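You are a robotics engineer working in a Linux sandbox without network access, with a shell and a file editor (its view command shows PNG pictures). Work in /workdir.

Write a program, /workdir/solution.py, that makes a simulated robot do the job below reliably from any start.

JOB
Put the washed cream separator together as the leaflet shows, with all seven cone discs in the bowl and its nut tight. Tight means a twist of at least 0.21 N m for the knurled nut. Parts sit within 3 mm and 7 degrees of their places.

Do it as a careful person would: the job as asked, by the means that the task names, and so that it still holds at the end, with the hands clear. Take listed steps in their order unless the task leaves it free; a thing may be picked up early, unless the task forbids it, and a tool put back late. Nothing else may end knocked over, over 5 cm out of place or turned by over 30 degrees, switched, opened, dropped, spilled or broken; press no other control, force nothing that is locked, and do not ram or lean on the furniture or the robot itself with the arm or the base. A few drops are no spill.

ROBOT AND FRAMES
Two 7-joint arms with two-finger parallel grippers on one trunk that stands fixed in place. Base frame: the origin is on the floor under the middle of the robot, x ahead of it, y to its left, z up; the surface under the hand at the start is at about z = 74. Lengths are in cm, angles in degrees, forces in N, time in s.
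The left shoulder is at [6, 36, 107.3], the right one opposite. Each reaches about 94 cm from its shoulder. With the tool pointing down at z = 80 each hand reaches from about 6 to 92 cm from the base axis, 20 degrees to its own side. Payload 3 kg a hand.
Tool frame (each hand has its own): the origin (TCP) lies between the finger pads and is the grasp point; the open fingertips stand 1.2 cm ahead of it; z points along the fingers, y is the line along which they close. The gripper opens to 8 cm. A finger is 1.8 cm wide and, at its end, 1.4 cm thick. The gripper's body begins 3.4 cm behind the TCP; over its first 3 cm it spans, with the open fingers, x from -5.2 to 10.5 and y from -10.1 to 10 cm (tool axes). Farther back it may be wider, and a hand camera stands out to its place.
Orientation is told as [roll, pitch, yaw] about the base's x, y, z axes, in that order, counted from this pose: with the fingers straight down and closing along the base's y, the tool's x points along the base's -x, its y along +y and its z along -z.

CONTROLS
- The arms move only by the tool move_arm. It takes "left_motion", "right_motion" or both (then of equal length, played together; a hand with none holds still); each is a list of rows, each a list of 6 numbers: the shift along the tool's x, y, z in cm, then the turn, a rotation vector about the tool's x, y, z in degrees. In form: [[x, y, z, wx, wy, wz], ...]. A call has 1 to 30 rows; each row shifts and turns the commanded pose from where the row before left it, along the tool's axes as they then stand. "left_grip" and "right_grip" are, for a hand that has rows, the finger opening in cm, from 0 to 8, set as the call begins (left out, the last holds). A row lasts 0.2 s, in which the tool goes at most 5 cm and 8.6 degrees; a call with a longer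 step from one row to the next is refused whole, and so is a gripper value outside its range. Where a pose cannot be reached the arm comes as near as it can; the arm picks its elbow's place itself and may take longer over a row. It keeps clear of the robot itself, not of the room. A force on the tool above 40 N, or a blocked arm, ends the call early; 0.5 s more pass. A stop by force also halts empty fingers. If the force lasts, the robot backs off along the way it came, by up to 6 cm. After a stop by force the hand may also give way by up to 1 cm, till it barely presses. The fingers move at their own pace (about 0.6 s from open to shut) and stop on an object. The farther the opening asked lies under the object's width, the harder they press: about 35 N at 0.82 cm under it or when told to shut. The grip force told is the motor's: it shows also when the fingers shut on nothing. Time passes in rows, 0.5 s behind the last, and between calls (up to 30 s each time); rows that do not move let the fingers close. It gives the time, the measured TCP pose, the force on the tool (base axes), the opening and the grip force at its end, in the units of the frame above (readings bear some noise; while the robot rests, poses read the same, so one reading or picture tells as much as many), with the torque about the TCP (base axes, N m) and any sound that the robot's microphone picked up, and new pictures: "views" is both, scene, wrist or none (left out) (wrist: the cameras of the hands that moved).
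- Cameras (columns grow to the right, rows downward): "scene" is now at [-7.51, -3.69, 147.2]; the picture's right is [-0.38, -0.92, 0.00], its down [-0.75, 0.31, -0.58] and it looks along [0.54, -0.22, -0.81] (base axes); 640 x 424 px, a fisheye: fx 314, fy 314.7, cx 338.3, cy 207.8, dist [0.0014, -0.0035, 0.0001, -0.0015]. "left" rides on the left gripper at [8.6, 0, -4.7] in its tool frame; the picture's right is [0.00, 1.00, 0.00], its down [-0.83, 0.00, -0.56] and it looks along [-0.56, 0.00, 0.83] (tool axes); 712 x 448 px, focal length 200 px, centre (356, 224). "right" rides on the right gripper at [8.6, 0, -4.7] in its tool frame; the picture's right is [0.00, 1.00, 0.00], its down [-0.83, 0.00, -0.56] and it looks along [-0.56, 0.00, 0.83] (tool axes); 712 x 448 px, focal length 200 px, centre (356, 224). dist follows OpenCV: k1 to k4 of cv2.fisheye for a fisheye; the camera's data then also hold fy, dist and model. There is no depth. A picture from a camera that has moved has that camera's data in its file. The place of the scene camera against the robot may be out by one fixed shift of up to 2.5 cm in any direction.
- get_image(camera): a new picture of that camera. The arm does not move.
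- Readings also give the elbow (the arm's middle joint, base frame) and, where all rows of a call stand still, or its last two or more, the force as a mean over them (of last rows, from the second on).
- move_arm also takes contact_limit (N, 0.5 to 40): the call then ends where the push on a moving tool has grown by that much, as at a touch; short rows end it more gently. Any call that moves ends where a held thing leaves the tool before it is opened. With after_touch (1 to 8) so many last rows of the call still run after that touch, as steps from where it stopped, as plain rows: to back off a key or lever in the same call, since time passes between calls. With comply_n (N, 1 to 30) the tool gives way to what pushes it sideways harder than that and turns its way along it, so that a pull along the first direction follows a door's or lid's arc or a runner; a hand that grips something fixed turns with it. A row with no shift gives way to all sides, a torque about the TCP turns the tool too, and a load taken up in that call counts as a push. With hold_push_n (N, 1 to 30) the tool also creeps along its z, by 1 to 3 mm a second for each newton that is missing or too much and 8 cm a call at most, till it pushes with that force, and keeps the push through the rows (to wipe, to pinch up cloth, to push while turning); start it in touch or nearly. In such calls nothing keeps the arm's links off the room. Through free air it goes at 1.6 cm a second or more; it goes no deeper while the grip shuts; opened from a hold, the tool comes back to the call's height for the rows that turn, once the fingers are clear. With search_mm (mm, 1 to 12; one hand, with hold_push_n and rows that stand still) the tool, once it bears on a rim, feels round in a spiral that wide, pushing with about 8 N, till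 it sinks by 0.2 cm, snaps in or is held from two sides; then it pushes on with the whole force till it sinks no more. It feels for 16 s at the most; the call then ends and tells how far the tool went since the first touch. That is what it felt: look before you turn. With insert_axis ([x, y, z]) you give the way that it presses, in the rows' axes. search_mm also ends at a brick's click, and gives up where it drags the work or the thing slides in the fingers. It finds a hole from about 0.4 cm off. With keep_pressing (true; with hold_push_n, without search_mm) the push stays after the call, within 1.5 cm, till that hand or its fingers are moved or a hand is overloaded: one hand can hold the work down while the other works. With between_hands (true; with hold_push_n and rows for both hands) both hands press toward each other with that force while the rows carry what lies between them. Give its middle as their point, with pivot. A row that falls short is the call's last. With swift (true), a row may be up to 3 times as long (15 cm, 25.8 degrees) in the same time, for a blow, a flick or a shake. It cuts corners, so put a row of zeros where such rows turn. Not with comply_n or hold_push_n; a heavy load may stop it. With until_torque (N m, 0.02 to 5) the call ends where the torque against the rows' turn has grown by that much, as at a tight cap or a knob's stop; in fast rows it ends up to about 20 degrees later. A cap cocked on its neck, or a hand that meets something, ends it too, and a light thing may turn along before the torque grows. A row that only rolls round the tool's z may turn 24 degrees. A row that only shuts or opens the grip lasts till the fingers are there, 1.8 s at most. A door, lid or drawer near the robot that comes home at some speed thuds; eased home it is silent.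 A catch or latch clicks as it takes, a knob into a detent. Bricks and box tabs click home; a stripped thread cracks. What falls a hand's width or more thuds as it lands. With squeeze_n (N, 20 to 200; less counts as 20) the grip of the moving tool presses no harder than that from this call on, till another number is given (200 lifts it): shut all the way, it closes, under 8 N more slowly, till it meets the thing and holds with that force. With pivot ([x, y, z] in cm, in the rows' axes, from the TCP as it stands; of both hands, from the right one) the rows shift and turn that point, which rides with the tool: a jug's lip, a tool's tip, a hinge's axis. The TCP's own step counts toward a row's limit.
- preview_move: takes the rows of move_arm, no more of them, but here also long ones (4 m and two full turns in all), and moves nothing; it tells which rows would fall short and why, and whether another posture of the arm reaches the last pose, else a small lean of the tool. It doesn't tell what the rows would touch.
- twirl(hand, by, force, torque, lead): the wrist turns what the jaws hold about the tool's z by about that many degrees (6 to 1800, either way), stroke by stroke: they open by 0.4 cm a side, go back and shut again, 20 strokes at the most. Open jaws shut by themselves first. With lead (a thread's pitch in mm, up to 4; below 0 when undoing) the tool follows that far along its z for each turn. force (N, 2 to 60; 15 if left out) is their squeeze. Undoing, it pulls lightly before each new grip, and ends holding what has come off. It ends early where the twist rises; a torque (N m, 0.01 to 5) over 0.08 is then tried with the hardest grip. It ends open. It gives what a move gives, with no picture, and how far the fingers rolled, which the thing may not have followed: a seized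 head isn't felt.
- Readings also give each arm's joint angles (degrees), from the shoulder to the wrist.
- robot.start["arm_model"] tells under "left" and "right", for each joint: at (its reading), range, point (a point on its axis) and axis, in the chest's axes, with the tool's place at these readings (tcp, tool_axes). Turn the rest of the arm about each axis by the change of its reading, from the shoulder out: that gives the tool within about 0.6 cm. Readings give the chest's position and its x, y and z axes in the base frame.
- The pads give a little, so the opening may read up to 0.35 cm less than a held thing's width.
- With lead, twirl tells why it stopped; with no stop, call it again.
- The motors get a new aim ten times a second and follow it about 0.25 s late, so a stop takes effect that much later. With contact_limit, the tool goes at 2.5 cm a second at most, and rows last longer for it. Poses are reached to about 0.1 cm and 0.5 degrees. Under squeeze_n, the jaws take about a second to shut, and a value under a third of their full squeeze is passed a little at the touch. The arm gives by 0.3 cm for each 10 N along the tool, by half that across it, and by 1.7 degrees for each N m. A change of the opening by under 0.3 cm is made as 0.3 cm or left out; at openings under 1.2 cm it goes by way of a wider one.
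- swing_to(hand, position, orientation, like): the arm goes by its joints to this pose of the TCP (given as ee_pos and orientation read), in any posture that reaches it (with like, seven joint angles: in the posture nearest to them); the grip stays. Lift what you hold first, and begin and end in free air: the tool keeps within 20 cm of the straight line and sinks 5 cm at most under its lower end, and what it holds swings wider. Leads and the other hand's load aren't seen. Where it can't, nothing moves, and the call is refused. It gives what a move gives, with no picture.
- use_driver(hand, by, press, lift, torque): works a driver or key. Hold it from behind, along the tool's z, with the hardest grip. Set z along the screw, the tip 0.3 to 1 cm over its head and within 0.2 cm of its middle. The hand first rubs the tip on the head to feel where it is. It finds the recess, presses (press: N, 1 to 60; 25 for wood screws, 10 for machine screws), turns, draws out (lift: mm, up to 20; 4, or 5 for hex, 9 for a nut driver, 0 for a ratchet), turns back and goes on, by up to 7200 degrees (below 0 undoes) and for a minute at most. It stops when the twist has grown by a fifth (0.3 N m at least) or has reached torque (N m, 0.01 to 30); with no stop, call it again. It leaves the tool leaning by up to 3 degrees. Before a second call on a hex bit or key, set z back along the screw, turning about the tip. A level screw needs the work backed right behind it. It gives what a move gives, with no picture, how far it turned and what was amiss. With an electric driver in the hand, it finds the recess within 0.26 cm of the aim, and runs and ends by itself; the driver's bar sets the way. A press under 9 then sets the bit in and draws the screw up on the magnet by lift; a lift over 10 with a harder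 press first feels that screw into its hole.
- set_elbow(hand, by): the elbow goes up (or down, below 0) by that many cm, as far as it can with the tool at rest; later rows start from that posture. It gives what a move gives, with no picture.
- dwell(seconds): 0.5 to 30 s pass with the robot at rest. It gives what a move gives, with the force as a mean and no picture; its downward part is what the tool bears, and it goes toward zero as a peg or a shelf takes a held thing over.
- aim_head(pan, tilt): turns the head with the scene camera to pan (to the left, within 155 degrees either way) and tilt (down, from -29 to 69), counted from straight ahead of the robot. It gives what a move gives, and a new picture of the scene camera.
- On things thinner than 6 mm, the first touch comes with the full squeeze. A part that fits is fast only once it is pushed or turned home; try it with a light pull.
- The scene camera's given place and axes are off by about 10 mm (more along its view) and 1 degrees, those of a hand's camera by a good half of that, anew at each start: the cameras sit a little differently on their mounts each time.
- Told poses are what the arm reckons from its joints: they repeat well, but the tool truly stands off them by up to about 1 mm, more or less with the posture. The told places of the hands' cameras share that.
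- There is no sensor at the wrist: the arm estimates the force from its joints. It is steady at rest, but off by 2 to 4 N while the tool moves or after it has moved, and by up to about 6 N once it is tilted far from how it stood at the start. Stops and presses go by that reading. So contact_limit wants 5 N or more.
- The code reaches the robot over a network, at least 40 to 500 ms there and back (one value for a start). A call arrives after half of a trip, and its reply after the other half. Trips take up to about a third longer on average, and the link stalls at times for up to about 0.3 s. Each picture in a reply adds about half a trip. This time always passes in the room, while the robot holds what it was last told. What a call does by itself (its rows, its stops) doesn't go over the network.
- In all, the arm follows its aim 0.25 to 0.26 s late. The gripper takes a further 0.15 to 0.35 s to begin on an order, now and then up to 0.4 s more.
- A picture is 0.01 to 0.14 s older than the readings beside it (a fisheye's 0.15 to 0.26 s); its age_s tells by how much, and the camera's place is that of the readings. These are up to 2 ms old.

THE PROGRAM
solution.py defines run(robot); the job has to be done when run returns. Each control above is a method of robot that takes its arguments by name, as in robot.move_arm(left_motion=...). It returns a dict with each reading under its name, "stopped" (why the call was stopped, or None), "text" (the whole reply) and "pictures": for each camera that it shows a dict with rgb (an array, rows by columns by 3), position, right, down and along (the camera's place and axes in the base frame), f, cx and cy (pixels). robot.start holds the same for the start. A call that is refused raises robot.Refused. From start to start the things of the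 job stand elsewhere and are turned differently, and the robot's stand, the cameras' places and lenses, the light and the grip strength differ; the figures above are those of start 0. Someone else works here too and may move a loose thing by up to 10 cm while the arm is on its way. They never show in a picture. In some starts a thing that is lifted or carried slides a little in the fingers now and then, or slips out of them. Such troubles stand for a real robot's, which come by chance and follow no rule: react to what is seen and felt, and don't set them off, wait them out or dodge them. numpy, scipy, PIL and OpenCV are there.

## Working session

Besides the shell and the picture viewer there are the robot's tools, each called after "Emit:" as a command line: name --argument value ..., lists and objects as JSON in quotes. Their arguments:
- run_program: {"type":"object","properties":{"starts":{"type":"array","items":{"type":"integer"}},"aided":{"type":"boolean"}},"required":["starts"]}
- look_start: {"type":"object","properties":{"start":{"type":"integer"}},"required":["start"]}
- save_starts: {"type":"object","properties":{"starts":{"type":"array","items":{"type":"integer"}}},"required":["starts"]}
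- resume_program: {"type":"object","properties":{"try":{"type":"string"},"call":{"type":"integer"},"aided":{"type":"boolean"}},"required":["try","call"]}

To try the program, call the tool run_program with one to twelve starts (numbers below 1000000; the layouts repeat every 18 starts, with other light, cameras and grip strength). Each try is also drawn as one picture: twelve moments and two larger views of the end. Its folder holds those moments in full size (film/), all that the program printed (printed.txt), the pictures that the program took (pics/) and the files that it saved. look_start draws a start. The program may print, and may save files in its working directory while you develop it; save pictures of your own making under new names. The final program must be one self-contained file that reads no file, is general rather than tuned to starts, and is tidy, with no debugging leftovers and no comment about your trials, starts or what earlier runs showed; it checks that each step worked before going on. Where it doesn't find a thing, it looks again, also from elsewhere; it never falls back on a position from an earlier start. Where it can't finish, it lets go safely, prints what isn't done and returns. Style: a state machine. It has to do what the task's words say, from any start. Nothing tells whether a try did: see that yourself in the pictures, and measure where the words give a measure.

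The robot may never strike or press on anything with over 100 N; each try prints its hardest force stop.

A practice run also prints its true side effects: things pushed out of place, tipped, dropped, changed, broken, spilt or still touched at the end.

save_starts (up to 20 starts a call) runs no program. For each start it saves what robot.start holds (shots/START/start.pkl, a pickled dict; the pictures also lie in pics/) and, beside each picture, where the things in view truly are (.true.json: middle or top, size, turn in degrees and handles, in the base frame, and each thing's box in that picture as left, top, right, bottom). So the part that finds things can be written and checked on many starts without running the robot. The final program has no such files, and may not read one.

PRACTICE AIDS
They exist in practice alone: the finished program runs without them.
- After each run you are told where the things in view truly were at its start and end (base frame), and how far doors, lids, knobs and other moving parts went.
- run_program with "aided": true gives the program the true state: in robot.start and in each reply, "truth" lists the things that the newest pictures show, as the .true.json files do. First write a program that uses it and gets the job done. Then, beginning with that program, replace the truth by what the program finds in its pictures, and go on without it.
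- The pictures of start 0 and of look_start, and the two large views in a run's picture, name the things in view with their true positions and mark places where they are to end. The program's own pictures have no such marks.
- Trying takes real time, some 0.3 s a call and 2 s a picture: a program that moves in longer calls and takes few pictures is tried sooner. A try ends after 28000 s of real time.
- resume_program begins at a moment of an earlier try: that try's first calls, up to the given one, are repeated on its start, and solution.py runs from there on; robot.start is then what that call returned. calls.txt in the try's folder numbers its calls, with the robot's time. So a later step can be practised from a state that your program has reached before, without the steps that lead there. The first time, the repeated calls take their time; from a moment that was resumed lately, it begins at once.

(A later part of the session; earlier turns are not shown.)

```bash
cd /workdir && cat src/d_scene.py
```

```text
# ---------------------------------------------------------------------------- the scene

SEEN = 0.3


def column(pose, half, radius, top, bore=-np.inf):
    """An obstacle that stands on the table: a rounded box or a tube, as one row of numbers."""
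    return [*pose.p[:2], *pose.R[:2, 0], *half, radius, bore, top]


def columns_of(thing):
    """A few columns that cover a thing in its present pose; a casing's wall is a tube."""
    pose, shape = thing.pose, thing.shape
    radii, heights = np.vstack([shape.outline, np.mean(shape.sides, 1)]).T
    centres = pose(np.outer(heights, UP))
    tops = centres[:, 2] + radii * np.sin(np.radians(pose.tilt))
    wall = (thing.kind in CASINGS and pose.tilt < 3) & (radii > 4.5) & (heights > 1.5)
    bores = np.where(wall, radii - 0.32, -np.inf)
    kept = []
    for i in np.argsort(-tops - radii):
        if not any(tops[j] > tops[i] - 0.2 and bores[j] <= bores[i] + 0.4
                   and radii[j] + 0.2 > radii[i] + length(centres[i, :2] - centres[j, :2])
                   for j in kept):
            kept.append(i)
    columns = [column(Pose(centres[i]), (0, 0), radii[i], tops[i], bores[i]) for i in kept]
    if thing.kind in SPOUT_YAW:
        for point in pose(lattice([5.9, 7.1, 8.3, 9.5], [0], [3.5])):
            columns.append(column(Pose(point), (0, 0), 1.1, point[2]))
    if thing.kind == "drive":
        columns += [column(pose, (6.2, 6.6), 0, TABLE + 0.8),
                    column(pose @ Pose([-5.2, 0, 0]), (0.8, 3.2), 0, TABLE + 3.4)]
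    return columns


def clearance(balls, columns):
    """Distance from each ball (x, y, z, radius) to the nearest of the columns."""
    nearest = np.full(balls.shape[:-1], 50.0, np.float32)
    px, py, pz, size = np.moveaxis(balls.astype(np.float32), -1, 0)
    for x, y, cos, sin, half_x, half_y, radius, bore, top in np.array(columns, np.float32):
        a = abs((px - x) * cos + (py - y) * sin) - half_x
        b = abs((py - y) * cos - (px - x) * sin) - half_y
        aside = outside(a, b)
        nearest = np.minimum(nearest, outside(np.maximum(aside - radius, bore - aside), pz - top))
    return nearest - size


def outside(a, b):
    """Signed distance to a corner, given the signed distances to its two faces."""
    return np.where((a > 0) & (b > 0), np.sqrt(a * a + b * b), np.maximum(a, b))


def best_pose(views, kind, poses, shifts=NO_SHIFT, scenery=()):
    """The pose and shift under which the views show the kind best."""
    scores = np.array([likeness(views, SHAPES[kind], pose, shifts, scenery, 150) for pose in poses])
    i, j = np.unravel_index(scores.argmax(), scores.shape)
    return poses[i].shifted(shifts[j])


def nearest_views(views, point, count=5):
    seeing = [view for view in views if view.sees(point + lattice([-2, 2], [-2, 2], [2])).any()]
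    return sorted(seeing, key=lambda view: length(view.pose.p - point))[:count]


def fitted(views, thing, reaches, scenery):
    """The thing, fitted to the edges in the views and scored."""
    adjust(views, [thing], reaches, scenery)
    thing.score = likeness(views, thing.shape, thing.pose, scenery=scenery)[0]
    return thing


def refit(views, thing, reach, scenery):
    """The thing as the views show it, within a reach of where it was believed to be."""
    pose = thing.pose
    for half, step in ((reach, 0.15), (0.15, 0.05)):
        shifts = lattice(span(half, step), span(half, step), [0])
        pose = best_pose(views, thing.kind, [pose], shifts, scenery)
    if thing.kind == "base" or pose.tilt > 3:
        return fitted(views, Thing(thing.kind, pose, (1, 1, 0.3, 4, 4, 5)), (3, 2, 2, 1.5), scenery)
    return fitted(views, Thing(thing.kind, pose), (2, 1.5, 1.5), scenery)


def refit_held(views, thing, tool, scenery):
    """A thing in the fingers, where it may have slid or swung between the pads."""
    swung = [tool @ Pose(R=turn([0, pitch, 0])) @ tool.inverse() @ thing.pose
             for pitch in span(24, 3)]
    down = lattice([0], [0], np.arange(-1.6, -0.2, 0.08))
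    anywhere = lattice(span(1.2, 0.12), span(0.1, 0.1), span(1.2, 0.12)) @ tool.R.T
    best = None
    for poses, shifts, margin in (([thing.pose], NO_SHIFT, 0), ([thing.pose], down, 0.05),
                                  (swung, NO_SHIFT, 0.05), (swung, anywhere, 0.12)):
        pose = best_pose(views, thing.kind, poses, shifts, scenery)
        found = fitted(views, Thing(thing.kind, pose, (0.1, 0.1, 0.04, 1, 2, 1), tool),
                       (4, 3, 2, 1.5), scenery)
        if not best or found.score > max(SEEN, best.score + margin):
            best = found
    return best


def refit_seated(views, thing, scenery):
    """A thing on the stack, where it may have stuck above its seat."""
    play = 0.3 if thing.kind == "float" else 0.03
    shifts = np.vstack([lattice(span(3 * play, 0.2), span(3 * play, 0.2), np.arange(-0.6, 4, 0.08)),
                        lattice(*[span(0.36 * (thing.kind in CASINGS), 0.06)] * 2, [0])])
    pose = best_pose(views, thing.kind, [thing.pose], shifts, scenery)
    if thing.kind in SPOUT_YAW:
        pose = best_yaw(views, Thing(thing.kind, pose), span(60, 2)).pose
    return fitted(views, Thing(thing.kind, pose, (play, play, 0.3, 3, 3, 3)), (3, 2, 1.5, 1.5),
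                  scenery)


def fit_anyhow(views, kind, middle, scenery):
    """A thing of a kind that lies near a point in any attitude."""
    shape = SHAPES[kind]
    half = 0.9 + 0.15 * max(2 * shape.radius, shape.height)
    coarse, fine = (lattice(*[span(reach, reach / count)] * 3)
                    for reach, count in ((half, 5), (half / 5, 2)))
    hits = []
    for R in tilted(range(0, 91 if kind in REVERSIBLE else 181, 15)):
        pose = Pose(middle - R[:, 2] * shape.height / 2, R)
        pose = pose.shifted(max(0, TABLE - shape.lowest(pose)[2]) * UP)
        shifts = coarse[shape.lowest(pose)[2] + coarse[:, 2] > TABLE - 0.5]
        scores = likeness(views, shape, pose, shifts, scenery, 70)
        hits.append((scores.max(), pose.shifted(shifts[scores.argmax()])))
    found = []
    for _, pose in sorted(hits, key=lambda hit: -hit[0])[:8] + hits[:1]:
        for reaches in ((6, 4, 4, 3, 2), (3, 2, 1.5)):
            pose = best_pose(views, kind, [pose], fine, scenery)
            frame = Pose(pose(shape.height / 2 * UP))
            thing = fitted(views, Thing(kind, pose, (1, 1, 1, 9, 9, 9), frame), reaches, scenery)
            if kind in SPOUT_YAW:
                thing = best_yaw(views, thing, span(180, 4))
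            pose = thing.pose
        found.append(thing)
    upright = max(found, key=lambda thing: thing.score - (thing.pose.tilt > 10))
    level = Pose(upright.middle - shape.height / 2 * UP, spin(upright.pose.yaw))
    level = fitted(views, Thing(kind, level, (1, 1, 1, 0.1, 0.1, 5)), (3, 2, 1.5), scenery)
    return max(found + [level], key=lambda thing: belief(views, thing) + 0.04 * (thing is level))


def belief(views, thing):
    """A fit's score; more if it accounts for many edges, less if it is sunk into the table."""
    edges = sum(len(view.edges(thing.shape, thing.pose)[0]) for view in views)
    sunk = max(0, TABLE - 0.2 - thing.shape.lowest(thing.pose)[2])
    return thing.score + 0.12 * np.log(1 + edges) - 0.15 * sunk


def yaw_scores(views, thing, yaws, scenery=()):
    """How well a thing's straight edges match the views when it is turned by each of the yaws."""
    shape = thing.shape
    if thing.kind in CHANNELS:
        shape, scenery = CHANNELS[thing.kind], [thing, *scenery]
    return np.array([likeness(views, shape, thing.pose @ Pose(R=spin(yaw)), NO_SHIFT, scenery,
                              2000)[0] for yaw in yaws])


def best_yaw(views, thing, yaws):
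    """The thing, turned about its axis so that its straight edges match the views."""
    near = nearest_views(views, thing.pose.p, 6)
    pose = thing.pose @ Pose(R=spin(yaws[yaw_scores(near, thing, yaws).argmax()]))
    return fitted(near, Thing(thing.kind, pose), (3, 2, 1.5), ())


def spout_turn(views, spout, scenery):
    """How far a spout's channel is seen turned from the spout's pose; NaN if it isn't seen."""
    yaws = span(180, 1.5)
    scores = yaw_scores(views, spout, yaws, scenery)
    return yaws[scores.argmax()] if scores.max() > SEEN else np.nan


class Scene:
    """Where everything stands: the drive, the loose parts, the stack and the furniture."""

    def __init__(self):
        self.drive = self.holder = None
        self.loose, self.stack = [], []
        self.boards, self.pegs, self.furniture = [], [], []

    @property
    def things(self):
        return [self.drive] + self.stack + self.loose

    def others(self, thing):
        return [other for other in self.things if other is not thing]

    def columns(self, things):
        fixed = self.boards + self.pegs + self.furniture
        return fixed + [row for thing in things for row in columns_of(thing)]

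    def seat(self, step):
        """Where the part of a step belongs: on its carrier, as near the axis as the play allows."""
        kind, height = STEPS[step]
        drive = self.drive.pose
        carriers = [drive] + [thing.pose for thing in self.stack if thing.kind in CASINGS]
        aside = (carriers[-1].p - drive.p) * [1, 1, 0]
        play = 0 if kind == "stopper" else min(0.09, length(aside))
        return Pose(drive.p + aside - play * unit(aside) + height * UP,
                    spin(drive.yaw + SPOUT_YAW.get(kind, 0)))

    def at_step(self, step, without):
        """The scene as it will be when a later step begins."""
        future = copy.copy(self)
        future.stack = [Thing(STEPS[i][0], self.seat(i)) for i in range(step)]
        left = [kind for kind, _ in STEPS[step:]]
        future.loose = [t for t in self.loose if t.kind in left and t is not without]
        return future

    def on_stack(self, pose):
        return length((pose.p - self.drive.pose.p)[:2]) < 5 and pose.p[2] > TABLE + 4

    def on_table(self, points, margin):
        local = self.drive.pose.local(points)
        return (abs(local[..., :2] - [11.7, 0]) < np.array([35.5, 66.3]) - margin).all(-1)

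    def table_area(self):
        corners = self.drive.pose(lattice([-24, 40], [-66, 66], [0]))
        return list(zip(corners.min(0), corners.max(0) - 1))[:2]

    def missing(self):
        """The kinds of the parts that have not been found."""
        wanted = [kind for kind, _ in STEPS]
        for thing in self.loose + self.stack:
            wanted.remove(thing.kind)
        return wanted

    def find_drive(self, views):
        """Find the drive in either camera's views; tells whether it is there."""
        for own in by_camera(views):
            for found in search(own, "drive", [Pose(TABLE * UP)], ((30, 90), (-54, 42)))[:1]:
                if found.score > (self.drive.score if self.drive else 0.35):
                    self.drive = best_yaw(own, found, span(42, 3))
                    self.find_furniture(own)
        return bool(self.drive)

    def find_parts(self, views):
        """Find the parts on the draining boards, and from them the boards; then the rest."""
        self.loose = []
        self.take_matches(views, RACK_HEIGHT.items())
        if not set(self.missing()) & set(RACK_HEIGHT):
            self.place_boards()
            kinds = self.missing()
            self.take_matches(views, [(kind, 0) for kind in kinds]
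                              + [(kind, BOARD) for kind in kinds if SHAPES[kind].radius < 4])
        return not self.missing()

    def take_matches(self, views, rests):
        """Search for kinds at their heights; where two claim one place, the better match wins."""
        matches = [thing for kind, height in rests
                   for thing in search(views, kind, [Pose((TABLE + height) * UP)],
                                       self.table_area(), 10 if kind == "disc" else 4)
                   if height != BOARD or self.ground(thing.pose.p) > TABLE]
        for thing in sorted(matches, key=lambda thing: -thing.score):
            if thing.score > 0.2 and thing.kind in self.missing() and self.has_room_for(thing):
                spout = thing.kind in SPOUT_YAW
                self.loose.append(best_yaw(views, thing, span(180, 3)) if spout else thing)

    def ground(self, points):
        """Height of the table or the board under a point (or points)."""
        balls = np.insert(points * [1, 1, 0] + TABLE * UP, 3, 0, axis=-1)
        return TABLE + BOARD * (clearance(balls, self.boards) < 0.5)

    def has_room_for(self, thing):
        return all(length((thing.middle - other.middle)[:2])
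                   > 0.7 * (thing.shape.radius + other.shape.radius) for other in self.things)

    def knows(self, thing):
        """Whether a match is only a second sight of a known thing."""
        reach = 0.22 if self.on_stack(thing.pose) else 1.0
        return any(length(thing.middle - other.middle) < reach for other in self.things
                   if other.shape.colour == thing.shape.colour)

    def vanished(self, view, things):
        """Those of the things that the view ought to show clearly, and doesn't."""
        shifts, gone = lattice(span(0.45, 0.15), span(0.45, 0.15), [0]), []
        for thing in things:
            shape, pose, others = thing.shape, thing.pose, self.others(thing)
            if (length(pose.p - view.pose.p) < 35
                    and view.sees(view.edges(shape, pose)[0], others).mean() > 0.7
                    and likeness([view], shape, pose, shifts, others).max() < 0.2):
                gone.append(thing)
        return gone

    def sightings(self, views, kind, area):
        """Points at which a lost part may be: by its outline at rest, then by its colour."""
        shape, middles = SHAPES[kind], []
        rests = [shape.resting(R, TABLE + height) for height in (0, BOARD)
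                 for R in tilted((0, *FALLEN_TILTS.get(kind, ())))]
        rests += [Pose((TABLE + RACK_HEIGHT[kind]) * UP)] if kind in RACK_HEIGHT else []
        for thing in search(views, kind, rests, area, 14):
            if (thing.score > 0.2 and self.has_room_for(thing) and self.on_table(thing.middle, 1)
                    and clearance(np.append(thing.middle, 0), self.furniture) > 0
                    and all(length(thing.middle - middle) > 3 for middle in middles)):
                middles.append(thing.middle)
        yield from middles[:2]
        yield from self.strays(views, kind)

    def strays(self, views, kind):
        """Middles of the patches of a kind's colour that no known thing accounts for."""
        shape, drive = SHAPES[kind], self.drive.pose
        points = drive(np.vstack([
            lattice(np.arange(-24, 40, 0.6), span(66, 0.6), np.arange(0.4, 6.5, 0.7)),
            lattice(span(7, 0.6), span(7, 0.6), np.arange(6.7, 26, 0.7))]))
        votes = np.zeros(len(points))
        for view in views:
            colour, seen = view.read(view.tint(shape.colour, True), points, NO_SHIFT)
            votes += seen[0] & (colour[0] > 0.6)
        points = points[votes > 1]
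        points = points[clearance(np.insert(points, 3, 0, axis=1), self.furniture) > 0.5]
        votes, vetoes = np.zeros((2, len(points)))
        for view in views:
            colour, seen = view.read(view.tint(shape.colour, True), points, NO_SHIFT)
            seen = seen[0] & (length(points - view.pose.p) < 55)
            known = view.read(view.cover(self.things), points, NO_SHIFT)[0][0] > 0
            votes += (seen & ~known) * ramp(colour[0], 0.4, 1)
            vetoes += seen & ~known & (colour[0] < 0.3)
        points = points[(votes > 1.5) & (votes > 5 * vetoes)]
        size, middles = np.hypot(shape.radius, shape.height / 2), []
        points = points[thin_out(points, 4000)]
        while len(points) > 5 and len(middles) < 2:
            neighbours = cKDTree(points).query_ball_point(points, size, return_length=True)
            middle = points[neighbours.argmax()]
            for _ in range(3):
                middle = points[length(points - middle) < 1.6 * size].mean(0)
            middles.append(middle)
            points = points[length(points - middle) > 1.6 * size]
        return middles

    def calibrate(self, views):
        """Fit the cameras' mounts and the places of all things to one another."""
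        mounts = [own[0].mount for own in by_camera(views)]
        for drifts in ([], [view.drift for view in views]):
            offsets = mounts + drifts + [thing.offset for thing in self.things]
            adjust(views, self.things, (3, 2, 1.5, 1.5), offsets=offsets)
            self.loose = [refit(nearest_views(views, thing.pose.p), thing, 0.5, self.others(thing))
                          for thing in self.loose]

    def register(self, view):
        """Correct a view for the arm's small errors, by the drive and what stands on it."""
        marks = [self.drive] + [t for t in self.stack if t.kind not in ("ring", "disc", "float")]
        view.drift = Offset([0.05, 0.05, 0.015, 0.03, 0.03, 0.03])
        scenery = [thing for thing in self.things if thing not in marks]
        adjust([view], marks, (2.5, 2, 1.5), scenery, [view.drift])

    def refit_top(self, view):
        """Measure where the stack's top part stands within its play; tells whether it is there."""
        top = self.stack[-1]
        found = refit([view], top, 0.6, self.others(top))
        if found.score > SEEN:
            self.stack[-1] = Thing(top.kind, Pose(found.pose.at_height(top.pose.p[2]).p))
        return found.score > SEEN / 2

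    def place_boards(self):
        """Place the draining boards with their pegs and rails, by the parts that rest on them."""
        pegs = np.array([thing.pose.p for thing in self.loose if thing.kind in ("disc", "neck")])
        centre, size, yaw = cv2.minAreaRect(pegs[:, :2].astype(np.float32))
        ring, stopper = (next(thing.pose.p for thing in self.loose if thing.kind == kind)
                         for kind in ("ring", "stopper"))
        self.holder = Pose(stopper)
        large = Pose([*centre, 0], spin(yaw))
        small = Pose(ring + 1.2 * unit(ring - stopper), spin(bearing(ring - stopper) + 90))
        self.boards = [column(large, np.array(size) / 2 + 3.7, 0, TABLE + BOARD),
                       column(small, (3.8, 10.6), 0, TABLE + BOARD)]
        self.pegs = [column(Pose(peg), (0, 0), 0.8, TABLE + 4.5) for peg in pegs]
        self.pegs += [column(Pose(stopper), (0, 0), 1.4, TABLE + 2.7),
                      column(small @ Pose([0, -6.4, 0]), (0, 0), 0.7, TABLE + 2.3)]
        self.pegs += [column(small @ Pose([0, y, 0]), (3.4, 0.3), 0, TABLE + 1.5) for y in (0, 2.4)]

    def find_furniture(self, views):
        """Place the leaflet and the two walls beside the table."""
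        poses = [self.drive.pose @ Pose([26, 0, 0], spin(yaw)) for yaw in span(24, 1.5)]
        pose = best_pose(views, "leaflet", poses, lattice(span(14, 0.35), span(24, 8), [0]))
        pose = best_pose(views, "leaflet", [pose], lattice([0], span(20, 0.3), [0]) @ pose.R.T)
        self.furniture = [column(pose @ Pose([(x + 17) / 2, 0, 0]), ((17 - x) / 2, 21.1), 0,
                                 TABLE + 3.1 + x * 1.73) for x in np.arange(0, 15, 1.5)]
        self.furniture += [column(self.drive.pose @ Pose([0, 77, 0]), (80, 10), 0, WALL_TOP),
                           column(self.drive.pose @ Pose([58, 0, 0]), (10, 80), 0, WALL_TOP)]
```

```bash
cd /workdir && cat src/f_arms.py; cat build.sh dev/hook.py dev/x_ring.py dev/replay.py
```

```text
# ---------------------------------------------------------------------------- the arms

STILL = [0.0] * 6
# Tours of the cameras over the table: the near and the far line, and a shift to the left.
TOURS = ((44, 62, 0), (52, 58, -10), (38, 55, 6))


def yaw_of(tool):
    return Pose(R=tool.R @ FINGERS_DOWN).yaw


def between(start, end, yaw_change=0.0, step=4.0):
    """Poses that lead from one pose to another: straight, turning about the vertical."""
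    (yaw0, tilt0), (yaw1, tilt1) = ((yaw_of(pose), lean(-pose.R[:, 2])) for pose in (start, end))
    yaw = yaw_change + wrap(yaw1 - yaw0 - yaw_change)
    count = int(max(length(end.p - start.p) / step, (abs(yaw) + length(tilt1 - tilt0)) / 8)) + 1
    return [Pose(start.p + share * (end.p - start.p),
                 attitude(yaw0 + share * yaw, tilt0 + share * (tilt1 - tilt0)))
            for share in np.arange(1, count + 1) / count]


def rows_of(poses):
    steps = [a.inverse() @ b for a, b in zip(poses, poses[1:])]
    return [[*map(float, step.p), *map(float, turn_vector(step.R))] for step in steps]


class Arms:
    """The robot's controls, in terms of poses in the base frame."""

    def __init__(self, robot, scene):
        self.robot, self.scene, self.reading = robot, scene, robot.start
        self.mounts = {hand: Offset([0.8] * 3 + [0.5] * 3) for hand in HANDS}
        self.side_steps = itertools.cycle((-20, 0, 20))

    def tool(self, hand):
        angles = Rotation.from_euler("xyz", self.reading[hand + "_orientation"], degrees=True)
        return Pose(self.reading[hand + "_ee_pos"], angles.as_matrix() @ FINGERS_DOWN)

    def opening(self, hand):
        return self.reading[hand + "_gripper_width"]

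    def view(self, hand, reply=None):
        reply = reply or self.robot.get_image(camera=hand)
        return View(reply["pictures"][hand], self.mounts[hand], self.opening(hand))

    def send(self, hand, rows, grip=None, **options):
        """Play rows on one hand; tells why they were stopped, if they were."""
        if grip is not None:
            options[hand + "_grip"] = float(grip)
        for first in range(0, len(rows), 30):
            options[hand + "_motion"] = rows[first:first + 30]
            self.reading = self.robot.move_arm(**options)
            if self.reading["stopped"]:
                break
        return self.reading["stopped"]

    def follow(self, hand, path, **options):
        return self.send(hand, rows_of([self.tool(hand)] + path), **options)

    def go(self, hand, pose, step=4.0, **options):
        return self.follow(hand, between(self.tool(hand), pose, step=step), **options)

    def rise(self, hand, height, **options):
        return self.go(hand, self.tool(hand).shifted(height * UP), step=2.0, **options)

    def feel(self, hand, pose, force=7.0, step=0.5):
        """Go to a pose until something is touched; tells how far from it the tool ended."""
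        self.go(hand, pose, step, contact_limit=force)
        return length(self.tool(hand).p - pose.p)

    def fingers(self, hand, opening, **options):
        self.send(hand, [STILL], opening, **options)
        return self.opening(hand)

    def twirl(self, hand, **options):
        """Turn what is between the fingers; tells whether the torque was reached."""
        self.reading = self.robot.twirl(hand=hand, **options)
        return "torque asked" in (self.reading["stopped"] or "")

    def twist(self, hand):
        return self.reading[hand + "_wrist_torque"][2]

    def try_twist(self, hand, torque, grip):
        """Grip and turn clockwise in small steps, up to a torque; gives the most that was felt."""
        gripped = abs(self.fingers(hand, 0, squeeze_n=200) - grip.width) < 0.4
        twists = [self.twist(hand)]
        while gripped and len(twists) < 10 and twists[-1] - twists[0] < torque:
            self.send(hand, [[0, 0, 0, 0, 0, 1.2]] * 4)
            twists.append(self.twist(hand))
        self.fingers(hand, grip.after)
        return max(twists) - max(twists[0], self.twist(hand))

    def yaw_change(self, hand, start, end):
        """About how far to turn between two poses so that the wrist keeps within its range."""
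        ends = np.array([start.p, end.p])
        roll = posture(hand, ends, np.array([start.R, end.R])).roll
        if length(start.p - self.tool(hand).p) < 0.01:
            roll[0] = SIDE[hand] * self.reading[hand + "_joint angles"][6]
        return np.diff(roll + bearing(ends - shoulder(hand)))[0]

    def turn_to(self, hand, pose):
        tool = self.tool(hand)
        self.follow(hand, between(tool, pose, self.yaw_change(hand, tool, pose)))

    def route(self, hand, start, end, load=None):
        """A path that rises only as far as the hand and its load need to clear everything."""
        yaw_change = self.yaw_change(hand, start, end)
        balls = [BODY_BALLS, finger_balls(self.opening(hand))]
        if load:
            balls.append(balls_of(Thing(load.kind, start.inverse() @ load.pose)))
        else:
            balls += [finger_balls(2), finger_balls(8)]
        columns = self.scene.columns(self.scene.others(load))
        columns = [row for row in columns if row[-1] < WALL_TOP]
        for height in min(start.p[2], end.p[2]) + np.arange(40):
            above = [pose.at_height(max(height, pose.p[2])) for pose in (start, end)]
            dense = above[:1] + between(*above, yaw_change, step=1.5)
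            p, R = np.array([pose.p for pose in dense]), np.array([pose.R for pose in dense])
            swept = np.hstack([carried(np.vstack(balls), p, R), posture(hand, p, R).balls])
            if min(clearance(swept, columns).min(), over_table(swept).min()) > 1.3 or height > 116:
                break
        step = 3.0 if load else 4.5
        return (between(start, above[0], step=2.5) + between(*above, yaw_change, step)
                + above[1:] + between(above[1], end, step=2.5))

    def reaches(self, hand, path):
        """Whether the robot itself expects to follow a path."""
        rows = rows_of([self.tool(hand)] + [path[i] for i in thin_out(path, 30)])
        try:
            reply = self.robot.preview_move(**{hand + "_motion": rows})
        except self.robot.Refused:
            return False
        return "every row is in reach" in reply["text"]

    def travel(self, hand, pose, load=None, grip=None):
        """Go to a pose by a clear route; tells whether the tool got there."""
        stopped = self.follow(hand, self.route(hand, self.tool(hand), pose, load), grip=grip)
        return not stopped and self.tool(hand).is_near(pose, 1.5, 4)

    def park(self, hand):
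        """Take a hand out of the other's way, keeping it off the wall."""
        y = np.clip(self.scene.drive.pose.p[1] + 48, 32, 46) if hand == "left" else -46
        rest = Pose([32, y, 108], attitude(0))
        if length(self.tool(hand).p - rest.p) > 3:
            self.travel(hand, rest)

    def look_at(self, hand, target, distances, yaw):
        """A view of a target from about a yaw, as a list of one or, if out of reach, none."""
        self.park(OTHER[hand])
        for pose in viewpoints(self.scene, hand, target, distances, yaw + span(30, 15)):
            if self.reaches(hand, self.route(hand, self.tool(hand), pose)):
                self.travel(hand, pose, grip=8)
                return [self.view(hand)]
        return []

    def look_round(self, target, distances):
        """Views of a target from three sides, which are not those of the time before."""
        views, yaws = [], np.array([75, 0, -75, -150]) + next(self.side_steps)
        for hand in sorted(HANDS, key=lambda hand: length(target - shoulder(hand))):
            for yaw in yaws * SIDE[hand] + bearing(target - shoulder(hand)):
                if len(views) < 3:
                    views += self.look_at(hand, target, distances, yaw)
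        return views

    def look_over_table(self, near, far, shift):
        """Views of the whole table."""
        if self.scene.drive:
            for hand in sorted(HANDS, key=lambda hand: -self.tool(hand).p[0]):
                self.park(hand)
        return [view for x, pitch, y in ((near, 20, 28), (near, 20, 4), (far, 3, 4), (far, 3, 28))
                for view in self.look_with_both(x, (y + shift, y + shift - 50), pitch, 108)]

    def look_with_both(self, x, ys, pitch, height):
        """Views from both cameras, side by side high over the table."""
        R, rows = attitude(0, [0, pitch, 0]), {}
        for hand, y in zip(HANDS, ys):
            tool = self.tool(hand)
            rows[hand] = rows_of([tool] + between(tool, Pose([x, y, height] - R @ LENS.p, R)))
        count = max(map(len, rows.values())) + 1
        self.reading = self.robot.move_arm(views="wrist", **{
            hand + "_motion": (rows[hand] + [STILL] * count)[:count] for hand in HANDS})
        return [self.view(hand, self.reading) for hand in HANDS]


#!/bin/bash
cd /workdir; cat src/[a-z]_*.py > solution.py; [ "$1" = final ] || cat dev/hook.py $2 >> solution.py; python3 -c "import solution"


# ---- development only: log and record
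import pickle, time, traceback
np.set_printoptions(precision=2,suppress=True,linewidth=220)
KN={'bowl base':'base','rubber ring':'ring','cone disc':'disc','necked disc':'neck','bowl hood':'hood','milk spout':'milk','cream spout':'cream','float chamber':'chamber','float':'float','milk vat':'vat','vat stopper':'stopper','knurled nut':'nut'}
LOG=[]; REC=[]; DEV={}
def log(*a):
    LOG.append(' '.join(f'{x:.2f}' if isinstance(x,(float,np.floating)) else str(x) for x in a))
    if DEV.get('echo'): print(LOG[-1])
def strip(r):
    r=dict(r); r['pictures']={k:{a:(cv2.imencode('.png',np.asarray(b),[cv2.IMWRITE_PNG_COMPRESSION,1])[1] if a=='rgb' and False else b) for a,b in p.items() if a!='rgb'} for k,p in (r.get('pictures') or {}).items()}; return r
class Recorder:
    def __init__(s,r): s.r=r; s.start=r.start; s.Refused=r.Refused; REC.append(('start',{},strip(r.start)))
    def __getattr__(s,name):
        def f(**k):
            try: r=getattr(s.r,name)(**k)
            except s.Refused as e: REC.append((name,k,str(e))); log('  REFUSED',name,e); raise
            REC.append((name,k,strip(r)))
            if r.get('pictures'): DEV['truth']=r.get('truth',[])
            h=k.get('hand') or ('left' if 'left_motion' in k else 'right')
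            if name=='preview_move':
                if 'every row' not in r['text']: log('  preview',r['text'][:200].replace('\n',' '))
            elif name!='get_image':
                DEV['t']=r['t']; extra={a:b for a,b in r.items() if not a.startswith(('left','right','chest','head','stop')) and a not in('t','text','pictures','truth')}
                if r['stopped'] or extra: log('  #%d'%(len(REC)-1),name,np.array(r[h+'_ee_pos']),'w',r[h+'_gripper_width'],str(r['stopped']).replace('the force on the tool changed by as much as was asked','TOUCH').split('; the c')[0][-110:],extra or '')
            return r
        return f
def _err(t):
    best=None
    for x in DEV.get('truth',[]):
        if KN.get(x['name'])==t.kind:
            c=t.pose([2.5*(t.kind in SPOUT_YAW),0,t.shape.height/2]); e=c-x['centre']
            if best is None or length(e)<length(best[0]): best=(e,x['tilt'])
    return f'err {best[0]} truetilt {best[1]}' if best else ''
def _fit(name):
    f=globals()[name]
    def g(views,thing,*a,**k):
        t=f(views,thing,*a,**k)
        if DEV.get('state')!='survey':
            R=a[0].R if name=='refit_held' else np.eye(3)
            log('  #%d'%(len(REC)-1),name,t.kind,'score',t.score,'d',(t.middle-thing.middle)@R,'rot',(turn_vector(t.pose.R@thing.pose.R.T)@R).round(1),_err(t))
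            if 'fit' in DEV: DEV['fit'](name,views,thing,t)
        return t
    globals()[name]=g
for _n in ('refit','refit_held','refit_seated'): _fit(_n)
_fa=fit_anyhow
def fit_anyhow(views,kind,middle,scenery):
    t=_fa(views,kind,middle,scenery); log('  #%d'%(len(REC)-1),'anyhow',kind,len(views),'at',middle,'->',t.middle,'tilt %.0f'%t.pose.tilt,'score',t.score,_err(t)); return t
_tw=Arms.try_twist
def _tw2(s,*a):
    x=_tw(s,*a); log('  twist',x,[(r[a[0]+'_wrist_torque'][2],r[a[0]+'_orientation'][2]) for n,k,r in REC[-4:]]); return x
Arms.try_twist=_tw2
def _state(name):
    f=getattr(Job,name)
    def g(s,*a):
        DEV['state']=name; DEV['job']=s; r=f(s,*a); nxt=getattr(r,'__name__',r)
        if name=='survey' and nxt=='choose': log('survey drive',s.scene.drive.pose.p,s.scene.drive.pose.yaw,*[m.value for m in s.arms.mounts.values()])
        elif name=='choose' and nxt=='approach':
            p=s.plan; ts=lambda t:'%.0f/%.0f'%(Pose(R=t.R@FINGERS_DOWN).yaw,Pose(R=t.R@FINGERS_DOWN).tilt)
            log('STEP',s.step,s.part.kind,'try',len(s.tried),'#%d'%len(REC),'t',round(DEV['t']),'real',round(time.time()-DEV['t0']),p.hand,p.grip.style,s.part.pose.p,ts(p.pick),ts(p.place),'cost',p.cost,'' if s.scene.on_stack(p.goal) else f'ASIDE {p.goal.p}')
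        elif name in('lower','set_by') and nxt=='release': log('  foot',s.foot()-s.plan.goal.p[2],'xy',((s.tool@s.hold.inverse()).p-s.goal().p)[:2])
        elif (name,nxt) not in(('approach','grasp'),('grasp','carry'),('carry','lower'),('carry','set_by'),('release','check'),('check','accept'),('check','tighten'),('tighten','accept'),('choose','finish'),('release','choose'),('inspect','choose')): log('  !!',name,'->',nxt,'#%d'%len(REC),'w',s.arms.opening(s.hand))
        return r
    g.__name__=name; setattr(Job,name,g)
for _n in 'survey choose approach grasp carry set_by lower release check tighten lost find judge press put_down inspect'.split(): _state(_n)
def run(robot):
    t=DEV['t0']=time.time(); c=time.process_time()
    try: Job(Recorder(robot)).run()
    except Exception: print(traceback.format_exc()[-900:])
    finally:
        open('log.txt','w').write('\n'.join(LOG)+'\n'); pickle.dump(REC,open('rec.pkl','wb'))
        import resource; print('MB',resource.getrusage(0).ru_maxrss//1000,'real',round(time.time()-t),'cpu',round(time.process_time()-c),[l.strip()[3:] for l in LOG if '!!' in l])

# experiment: let the ring go off the axis
RNG=np.random.default_rng(int(time.time()*1000)%10**6); DONE=set()
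_survey=Job.survey
def _x(J):
    r=_survey(J); del STEPS[2:]; return r
Job.survey=_x
_rel=Job.release
def _r(J):
    if J.part.kind=='ring' and J.scene.on_stack(J.plan.goal) and not DONE:
        DONE.add(1); A=J.arms; A.go(J.hand,J.tool.at_height(91.5),step=1)
        for _ in range(30):
            T=Pose([*J.seat.p[:2],91.5],attitude(RNG.uniform(0,360)))
            if arm_costs(J.hand,T.p[None],T.R[None])[0]<3: A.turn_to(J.hand,T); break
        A.feel(J.hand,J.tool@Pose([RNG.choice([-1.45,1.45]),0,0])); A.feel(J.hand,J.tool.at_height(86.1))
    return _rel(J)
_r.__name__='release'; Job.release=_r
# helpers to work on a recorded run
exec(open('/workdir/dev/use.py').read())
def loadrun(name):
    d=f'/workdir/runs/{name}'; R=pickle.load(open(d+'/rec.pkl','rb'))
    for h in HANDS+('scene',):
        fs=[(f,json.load(open(f[:-4]+'.json'))) for f in sorted(glob.glob(d+f'/pics/*_{h}.png'),key=lambda f:int(os.path.basename(f).split('_')[0]))]; i=0
        for n,k,r in R:
            if not isinstance(r,str) and h in r['pictures']:
                p=r['pictures'][h]
                for j in range(i,len(fs)):
                    if 'position' not in fs[j][1] or length(np.array(fs[j][1]['position'])-p['position'])<.03: p['file']=fs[j][0]; i=j+1; break
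    return R
def withrgb(r):
    r=dict(r); r['pictures']={h:dict(p,rgb=cv2.imread(p['file'])[...,::-1].copy()) for h,p in r['pictures'].items() if 'file' in p}; return r
def reading(R,i):
    while isinstance(R[i][2],str) or 'left_ee_pos' not in R[i][2]: i-=1
    return R[i][2]
def toolat(R,i,h):
    r=reading(R,i); return Pose(r[h+'_ee_pos'],Rotation.from_euler('xyz',r[h+'_orientation'],degrees=True).as_matrix()@FINGERS_DOWN)
def viewat(R,i,h,m):
    p=withrgb(R[i][2])['pictures'][h]; v=View(p,m,reading(R,i)[h+'_gripper_width']); v.raw=p['rgb']; v.i=i; v.truth=R[i][2].get('truth'); return v
def viewsof(R,h,m,a=0,b=10**6):
    return [viewat(R,i,h,m) for i in range(a,min(b,len(R))) if not isinstance(R[i][2],str) and h in R[i][2]['pictures']]
class End(Exception): pass
class Fake:
    class Refused(Exception): pass
    def __init__(s,R): s.R=R; s.i=0; s.start=withrgb(R[0][2])
    def __getattr__(s,name):
        def f(**k):
            s.i+=1
            if s.i>=len(s.R) or s.R[s.i][0]!=name: raise End((s.i,name))
            if isinstance(s.R[s.i][2],str): raise s.Refused(s.R[s.i][2])
            return withrgb(s.R[s.i][2])
        return f
def surveyed(R):
    J=Job(Fake(R)); J.survey(); return J
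def err(t,tr):
    E=[t.pose([2.5*(t.kind in SPOUT_YAW),0,t.shape.height/2])-x['centre'] for x in tr or [] if KN.get(x['name'])==t.kind]
    return min(E,key=length) if E else None
def snap(n):
    R=loadrun(n); d=pickle.load(open(f'/workdir/dev/snaps/{n}.pkl','rb')); d['R']=R; M={}
    for h in HANDS: M[h]=Offset([.8]*3+[.5]*3); M[h].value=d['mounts'][h].copy()
    d['M']=M; return d
def thing(t): return Thing(t[0],Pose(t[1],t[2]))
def sceneof(d,o=None):
    o=o or d; S=Scene(); S.drive=thing(o['drive']); S.stack=[thing(t) for t in o['stack']]; S.loose=[thing(t) for t in o['loose']]; S.boards,S.pegs,S.furniture=d['fixed']; S.holder=Pose(d['holder']); return S
def viewof(d,o): return viewat(d['R'],o['i'],o['hand'],d['M'][o['hand']])
```

```bash
cd /workdir && for s in 0 12 9 10 15 7; do echo "== $s"; sed -n '/STEP 1/,$p' runs/036_start$s/log.txt | cut -c1-170 | head -32; done
```

```text
== 0
STEP 1 ring try 1 #69 t 142 real 235 left inside [77.44 14.17 75.9 ] -23/0 -38/0 cost 3.35 
  #70 refit ring score 0.71 d [-0.   -0.06 -0.01] rot [ 0.   0.  -0.1] err [-0.07 -0.09  0.04] truetilt 0
  #75 refit_held ring score 0.58 d [-0.07 -0.04  0.01] rot [ 0.1  0.3 -0. ] err [-0.04 -0.02  0.01] truetilt 0
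  foot 3.39 xy [ 0.   -0.08]
  #86 refit_seated ring score 0.13 d [-0.   -0.01  1.44] rot [ 0.6 -0.7 -0. ] err [0.61 1.17 0.66] truetilt 28
  #89 refit_seated ring score 0.14 d [0.01 0.01 0.95] rot [-0.   0.6 -0. ] err [0.63 1.18 0.17] truetilt 28
  #92 refit_seated ring score 0.13 d [-0.01  0.    1.04] rot [ 0.4  0.3 -0. ] err [0.61 1.17 0.26] truetilt 28
  !! check -> find #93 w 8.00
  #111 anyhow ring 3 at [66.02 -7.03 81.62] -> [65.5  -8.16 82.36] tilt 29 score 0.73 err [ 0.1   0.04 -0.04] truetilt 28
  !! find -> judge #112 w 8.00
  !! judge -> press #112 w 8.00
  #115 move_arm [ 64.9  -11.56  82.35] w 0.00 stopped in row 13 (right hand): TOUCH 
  !! press -> check #119 w 4.99
  #119 refit_seated ring score 0.00 d [ 0.   0.  -0.6] rot [0. 0. 0.] err [ 0.52  1.17 -1.38] truetilt 28
  #122 refit_seated ring score 0.04 d [ 0.01 -0.02 -0.63] rot [1.4 0.4 0. ] err [ 0.52  1.15 -1.4 ] truetilt 28
  #125 refit_seated ring score 0.07 d [ 0.02 -0.02 -0.55] rot [0.8 2.1 0. ] err [ 0.53  1.15 -1.32] truetilt 28
  !! check -> find #126 w 7.98
  #143 anyhow ring 3 at [66.02 -7.03 81.62] -> [65.67 -8.22 82.35] tilt 28 score 0.70 err [ 0.17 -0.02 -0.05] truetilt 28
  !! find -> judge #144 w 7.98
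  !! judge -> press #144 w 7.98
  #147 move_arm [ 65.38 -11.96  82.35] w 0.00 stopped in row 13 (right hand): TOUCH 
  !! press -> check #151 w 5.01
  #151 refit_seated ring score 0.24 d [ 0.01  0.   -0.13] rot [ 0.1 -0.5  0. ] err [ 0.42  1.28 -0.9 ] truetilt 28
  #154 refit_seated ring score 0.16 d [ 0.01  0.01 -0.12] rot [ 0.1 -0.7 -0. ] err [ 0.43  1.28 -0.9 ] truetilt 28
  #157 refit_seated ring score 0.19 d [ 0.01  0.01 -0.1 ] rot [ 0.4 -1.  -0. ] err [ 0.42  1.29 -0.88] truetilt 28
  !! check -> find #158 w 8.00
  #175 anyhow ring 3 at [66.02 -7.03 81.62] -> [65.72 -8.24 82.34] tilt 22 score 0.66 err [ 0.12  0.06 -0.06] truetilt 28
  !! find -> judge #176 w 8.00
  !! judge -> press #176 w 8.00
  #179 move_arm [ 65.58 -12.13  82.25] w 0.00 stopped in row 11 (right hand): TOUCH 
  !! press -> check #183 w 5.01
  #183 refit_seated ring score 0.23 d [ 0.01  0.01 -0.14] rot [-0.3  0.  -0. ] err [ 0.42  1.18 -0.91] truetilt 28
== 12
STEP 1 ring try 1 #52 t 118 real 206 right inside [75.46  3.28 75.87] 37/8 90/8 cost 8.60 
  #53 refit ring score 0.69 d [-0.03 -0.    0.  ] rot [ 0. -0.  0.] err [-0.07 -0.12  0.02] truetilt 0
  #58 refit_held ring score 0.58 d [-0.11  0.   -0.03] rot [-0.2 -0.2  0. ] err [-0.09  0.07 -0.06] truetilt 0
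  foot 3.38 xy [0.02 0.04]
  #69 refit_seated ring score 0.22 d [-0.   -0.01  1.38] rot [ 1.6  0.1 -0. ] err [-1.42  0.33  0.62] truetilt 28
  #72 refit_seated ring score 0.18 d [ 0.   -0.02  1.19] rot [ 0.6  0.8 -0. ] err [-1.42  0.31  0.43] truetilt 28
  #75 refit_seated ring score 0.18 d [ 0.   -0.01  1.13] rot [-1.   0.3 -0. ] err [-1.42  0.33  0.37] truetilt 28
  !! check -> find #76 w 8.01
  #93 anyhow ring 3 at [ 60.88 -17.06  81.64] -> [ 62.1  -17.47  82.47] tilt 30 score 0.62 err [-0.2  -0.07  0.07] truetilt 28
  !! find -> judge #94 w 8.01
  !! judge -> press #94 w 8.01
  #97 move_arm [ 65.51 -19.35  82.23] w 0.42  in row 10 (right hand): the force on the tool passed its limit at 40 N (the readings are from after the stop) 
  !! press -> check #101 w 5.00
  #101 refit_seated ring score 0.00 d [ 0.   0.  -0.6] rot [0. 0. 0.] err [-1.32  0.24 -1.36] truetilt 28
  #104 refit_seated ring score 0.12 d [ 0.01 -0.01 -0.33] rot [ 1.6 -0.1  0. ] err [-1.31  0.23 -1.09] truetilt 28
  #107 refit_seated ring score 0.15 d [0.02 0.02 0.58] rot [0.2 1.2 0. ] err [-1.3   0.26 -0.19] truetilt 28
  !! check -> find #108 w 8.01
  #125 anyhow ring 3 at [ 60.88 -17.06  81.64] -> [ 62.05 -17.42  82.47] tilt 30 score 0.63 err [-0.15 -0.12  0.07] truetilt 28
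  !! find -> judge #126 w 8.01
  !! judge -> press #126 w 8.01
  #129 move_arm [ 65.05 -19.19  82.44] w 0.00 stopped in row 14 (right hand): TOUCH 
  !! press -> check #133 w 5.00
  #133 refit_seated ring score 0.00 d [ 0.   0.  -0.6] rot [0. 0. 0.] err [-1.32  0.24 -1.36] truetilt 28
  #136 refit_seated ring score 0.12 d [ 0.01 -0.01 -0.34] rot [0.9 0.4 0. ] err [-1.31  0.23 -1.1 ] truetilt 28
  #139 refit_seated ring score 0.15 d [-0.03  0.   -0.11] rot [-0.1 -0.3 -0. ] err [-1.35  0.24 -0.87] truetilt 28
  !! check -> find #140 w 8.01
  #157 anyhow ring 3 at [ 60.88 -17.06  81.64] -> [ 62.07 -17.44  82.46] tilt 30 score 0.61 err [-0.13 -0.14  0.06] truetilt 28
  !! find -> judge #158 w 8.01
  !! judge -> press #158 w 8.01
  #161 move_arm [ 65.11 -19.31  82.34] w 0.00 stopped in row 14 (right hand): TOUCH 
  !! press -> check #165 w 5.04
  #165 refit_seated ring score 0.00 d [ 0.   0.  -0.6] rot [0. 0. 0.] err [-1.32  0.24 -1.36] truetilt 28
== 9
STEP 1 ring try 1 #53 t 116 real 197 right inside [80.33 -1.86 75.91] 75/16 83/16 cost 15.32 
  #54 refit ring score 0.67 d [ 0.15 -0.01 -0.01] rot [-0. -0.  0.] err [ 0.18 -0.07  0.05] truetilt 0
  #56 move_arm [80.46 -2.18 77.36] w 1.35 stopped in row 7 (right hand): TOUCH 
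  #60 refit_held ring score 0.53 d [-0.01 -0.14  0.05] rot [0.1 0.1 0.1] err [-0.03 -0.03 -0.  ] truetilt 1
  foot 3.29 xy [ 0.03 -0.02]
  #71 refit_seated ring score 0.29 d [-0.01  0.01  1.37] rot [-0.8 -1.9  0. ] err [ 1.14 -0.04  0.6 ] truetilt 21
  #74 refit_seated ring score 0.21 d [-0.01  0.01 -0.19] rot [ 0.4 -0.1  0. ] err [ 1.14 -0.03 -0.96] truetilt 21
  #77 refit_seated ring score 0.23 d [-0.01 -0.01  1.  ] rot [0.7 1.  0. ] err [ 1.14 -0.05  0.23] truetilt 21
  !! check -> find #78 w 7.96
  #95 anyhow ring 3 at [ 66.05 -17.04  81.63] -> [ 65.1  -16.97  82.34] tilt 21 score 0.70 err [ 0.2   0.03 -0.06] truetilt 21
  !! find -> judge #96 w 7.96
  !! judge -> press #96 w 7.96
  #100 move_arm [ 61.   -16.66  82.21] w 0.00 stopped in row 10 (left hand): TOUCH 
  !! press -> check #104 w 5.03
  #104 refit_seated ring score 0.00 d [ 0.   0.  -0.6] rot [0. 0. 0.] err [ 1.15 -0.14 -1.37] truetilt 20
  #107 refit_seated ring score 0.23 d [ 0.02 -0.   -0.27] rot [1.  1.4 0. ] err [ 1.17 -0.14 -1.04] truetilt 20
  #110 refit_seated ring score 0.21 d [-0.01 -0.01 -0.15] rot [ 0.6 -0.4  0. ] err [ 1.14 -0.15 -0.92] truetilt 20
  !! check -> find #111 w 8.00
  #129 anyhow ring 3 at [ 66.05 -17.04  81.63] -> [ 65.09 -16.96  82.35] tilt 20 score 0.70 err [ 0.19 -0.06 -0.05] truetilt 20
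  !! find -> judge #130 w 8.00
  !! judge -> press #130 w 8.00
  #134 move_arm [ 61.01 -16.63  82.18] w 0.00 stopped in row 11 (left hand): TOUCH 
  !! press -> check #138 w 5.05
  #138 refit_seated ring score 0.00 d [ 0.   0.  -0.6] rot [0. 0. 0.] err [ 1.05 -0.04 -1.37] truetilt 20
  #141 refit_seated ring score 0.27 d [ 0.01  0.   -0.29] rot [0.8 1.1 0. ] err [ 1.06 -0.04 -1.06] truetilt 20
  #144 refit_seated ring score 0.26 d [-0.01  0.02 -0.05] rot [ 0.6 -0.6  0. ] err [ 1.05 -0.02 -0.82] truetilt 20
  !! check -> find #145 w 8.00
  #163 anyhow ring 3 at [ 66.05 -17.04  81.63] -> [ 65.1  -16.98  82.39] tilt 19 score 0.74 err [ 0.1   0.02 -0.01] truetilt 20
  !! find -> judge #164 w 8.00
  !! judge -> press #164 w 8.00
  #168 move_arm [ 61.02 -16.75  82.22] w 0.00 stopped in row 10 (left hand): TOUCH 
  !! press -> check #172 w 5.00
== 10
STEP 1 ring try 1 #50 t 104 real 172 left inside [62.21 18.58 75.9 ] 45/0 -45/0 cost 2.89 
  #51 refit ring score 0.71 d [ 0.01  0.07 -0.01] rot [-0.   0.  -0.1] err [-0.08  0.05  0.04] truetilt 0
  #56 refit_held ring score 0.52 d [-0.17 -0.12 -0.02] rot [-0.5 -0.7  0. ] err [ 0.03  0.05 -0.01] truetilt 2
  foot 3.55 xy [ 0.03 -0.04]
  #67 refit_seated ring score 0.20 d [-0.   -0.    1.57] rot [ 0.3 -1.1  0. ] err [1.16 0.59 0.8 ] truetilt 28
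  #70 refit_seated ring score 0.19 d [-0.01 -0.01 -0.09] rot [-0.6  1.7  0. ] err [ 1.15  0.58 -0.86] truetilt 28
  #73 refit_seated ring score 0.15 d [-0.01 -0.02 -0.08] rot [0.4 1.4 0. ] err [ 1.15  0.57 -0.84] truetilt 28
  !! check -> find #74 w 8.00
  #92 anyhow ring 3 at [50.96 -7.01 81.64] -> [49.87 -7.57 82.52] tilt 21 score 0.72 err [0.07 0.03 0.12] truetilt 28
  !! find -> judge #93 w 8.00
  !! judge -> press #93 w 8.00
  #96 move_arm [46.33 -8.48 82.26] w 0.00 stopped in row 13 (right hand): TOUCH 
  !! press -> check #100 w 5.03
  #100 refit_seated ring score 0.00 d [ 0.   0.  -0.6] rot [0. 0. 0.] err [ 1.16  0.49 -1.36] truetilt 28
  #103 refit_seated ring score 0.12 d [-0.01 -0.   -0.53] rot [-0.  -1.5  0. ] err [ 1.15  0.48 -1.29] truetilt 28
  #106 refit_seated ring score 0.15 d [-0.02  0.02 -0.25] rot [ 1.1 -2.1  0. ] err [ 1.14  0.51 -1.02] truetilt 28
  !! check -> find #107 w 8.00
  #124 anyhow ring 3 at [50.96 -7.01 81.64] -> [49.82 -7.44 82.49] tilt 24 score 0.71 err [0.02 0.06 0.09] truetilt 28
  !! find -> judge #125 w 8.00
  !! judge -> press #125 w 8.00
  #129 move_arm [46.11 -7.96 82.3 ] w 0.00 stopped in row 12 (left hand): TOUCH 
  !! press -> check #133 w 4.97
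  #133 refit_seated ring score 0.17 d [-0.01  0.   -0.46] rot [ 0.2 -2.2  0. ] err [ 1.15  0.39 -1.23] truetilt 28
  #136 refit_seated ring score 0.32 d [ 0.01  0.01 -0.01] rot [ 0.3 -1.4  0. ] err [ 1.18  0.4  -0.77] truetilt 28
== 15
STEP 1 ring try 1 #55 t 111 real 185 left inside [58.99  7.37 75.92] -53/0 -53/0 cost 3.78 
  #56 refit ring score 0.69 d [ 0.04 -0.05 -0.01] rot [ 0.  0. -0.] err [ 0.13 -0.08  0.06] truetilt 0
  #61 refit_held ring score 0.54 d [ 0.08 -0.    0.03] rot [ 0.1  0.1 -0. ] err [ 0.04 -0.   -0.05] truetilt 0
  foot 3.34 xy [-0.01 -0.  ]
  #72 refit_seated ring score 0.34 d [-0.02 -0.01 -0.17] rot [ 1.4 -0.4  0. ] err [ 0.24 -1.32 -0.94] truetilt 28
== 7
STEP 1 ring try 1 #66 t 129 real 234 left inside [76.37 19.93 75.93] 45/0 -37/0 cost 2.42 
  #67 refit ring score 0.69 d [-0.05  0.14 -0.01] rot [-0.  0. -0.] err [0.02 0.06 0.07] truetilt 0
  #72 refit_held ring score 0.62 d [-0.02 -0.    0.  ] rot [0.3 0.6 0. ] err [ 0.09 -0.02 -0.04] truetilt 0
  foot 3.54 xy [-0.05 -0.08]
  #83 refit_seated ring score 0.66 d [-0.04 -0.02 -0.03] rot [-0.5 -0.5 -0. ] err [ 0.03 -0.04  0.  ] truetilt 0
```

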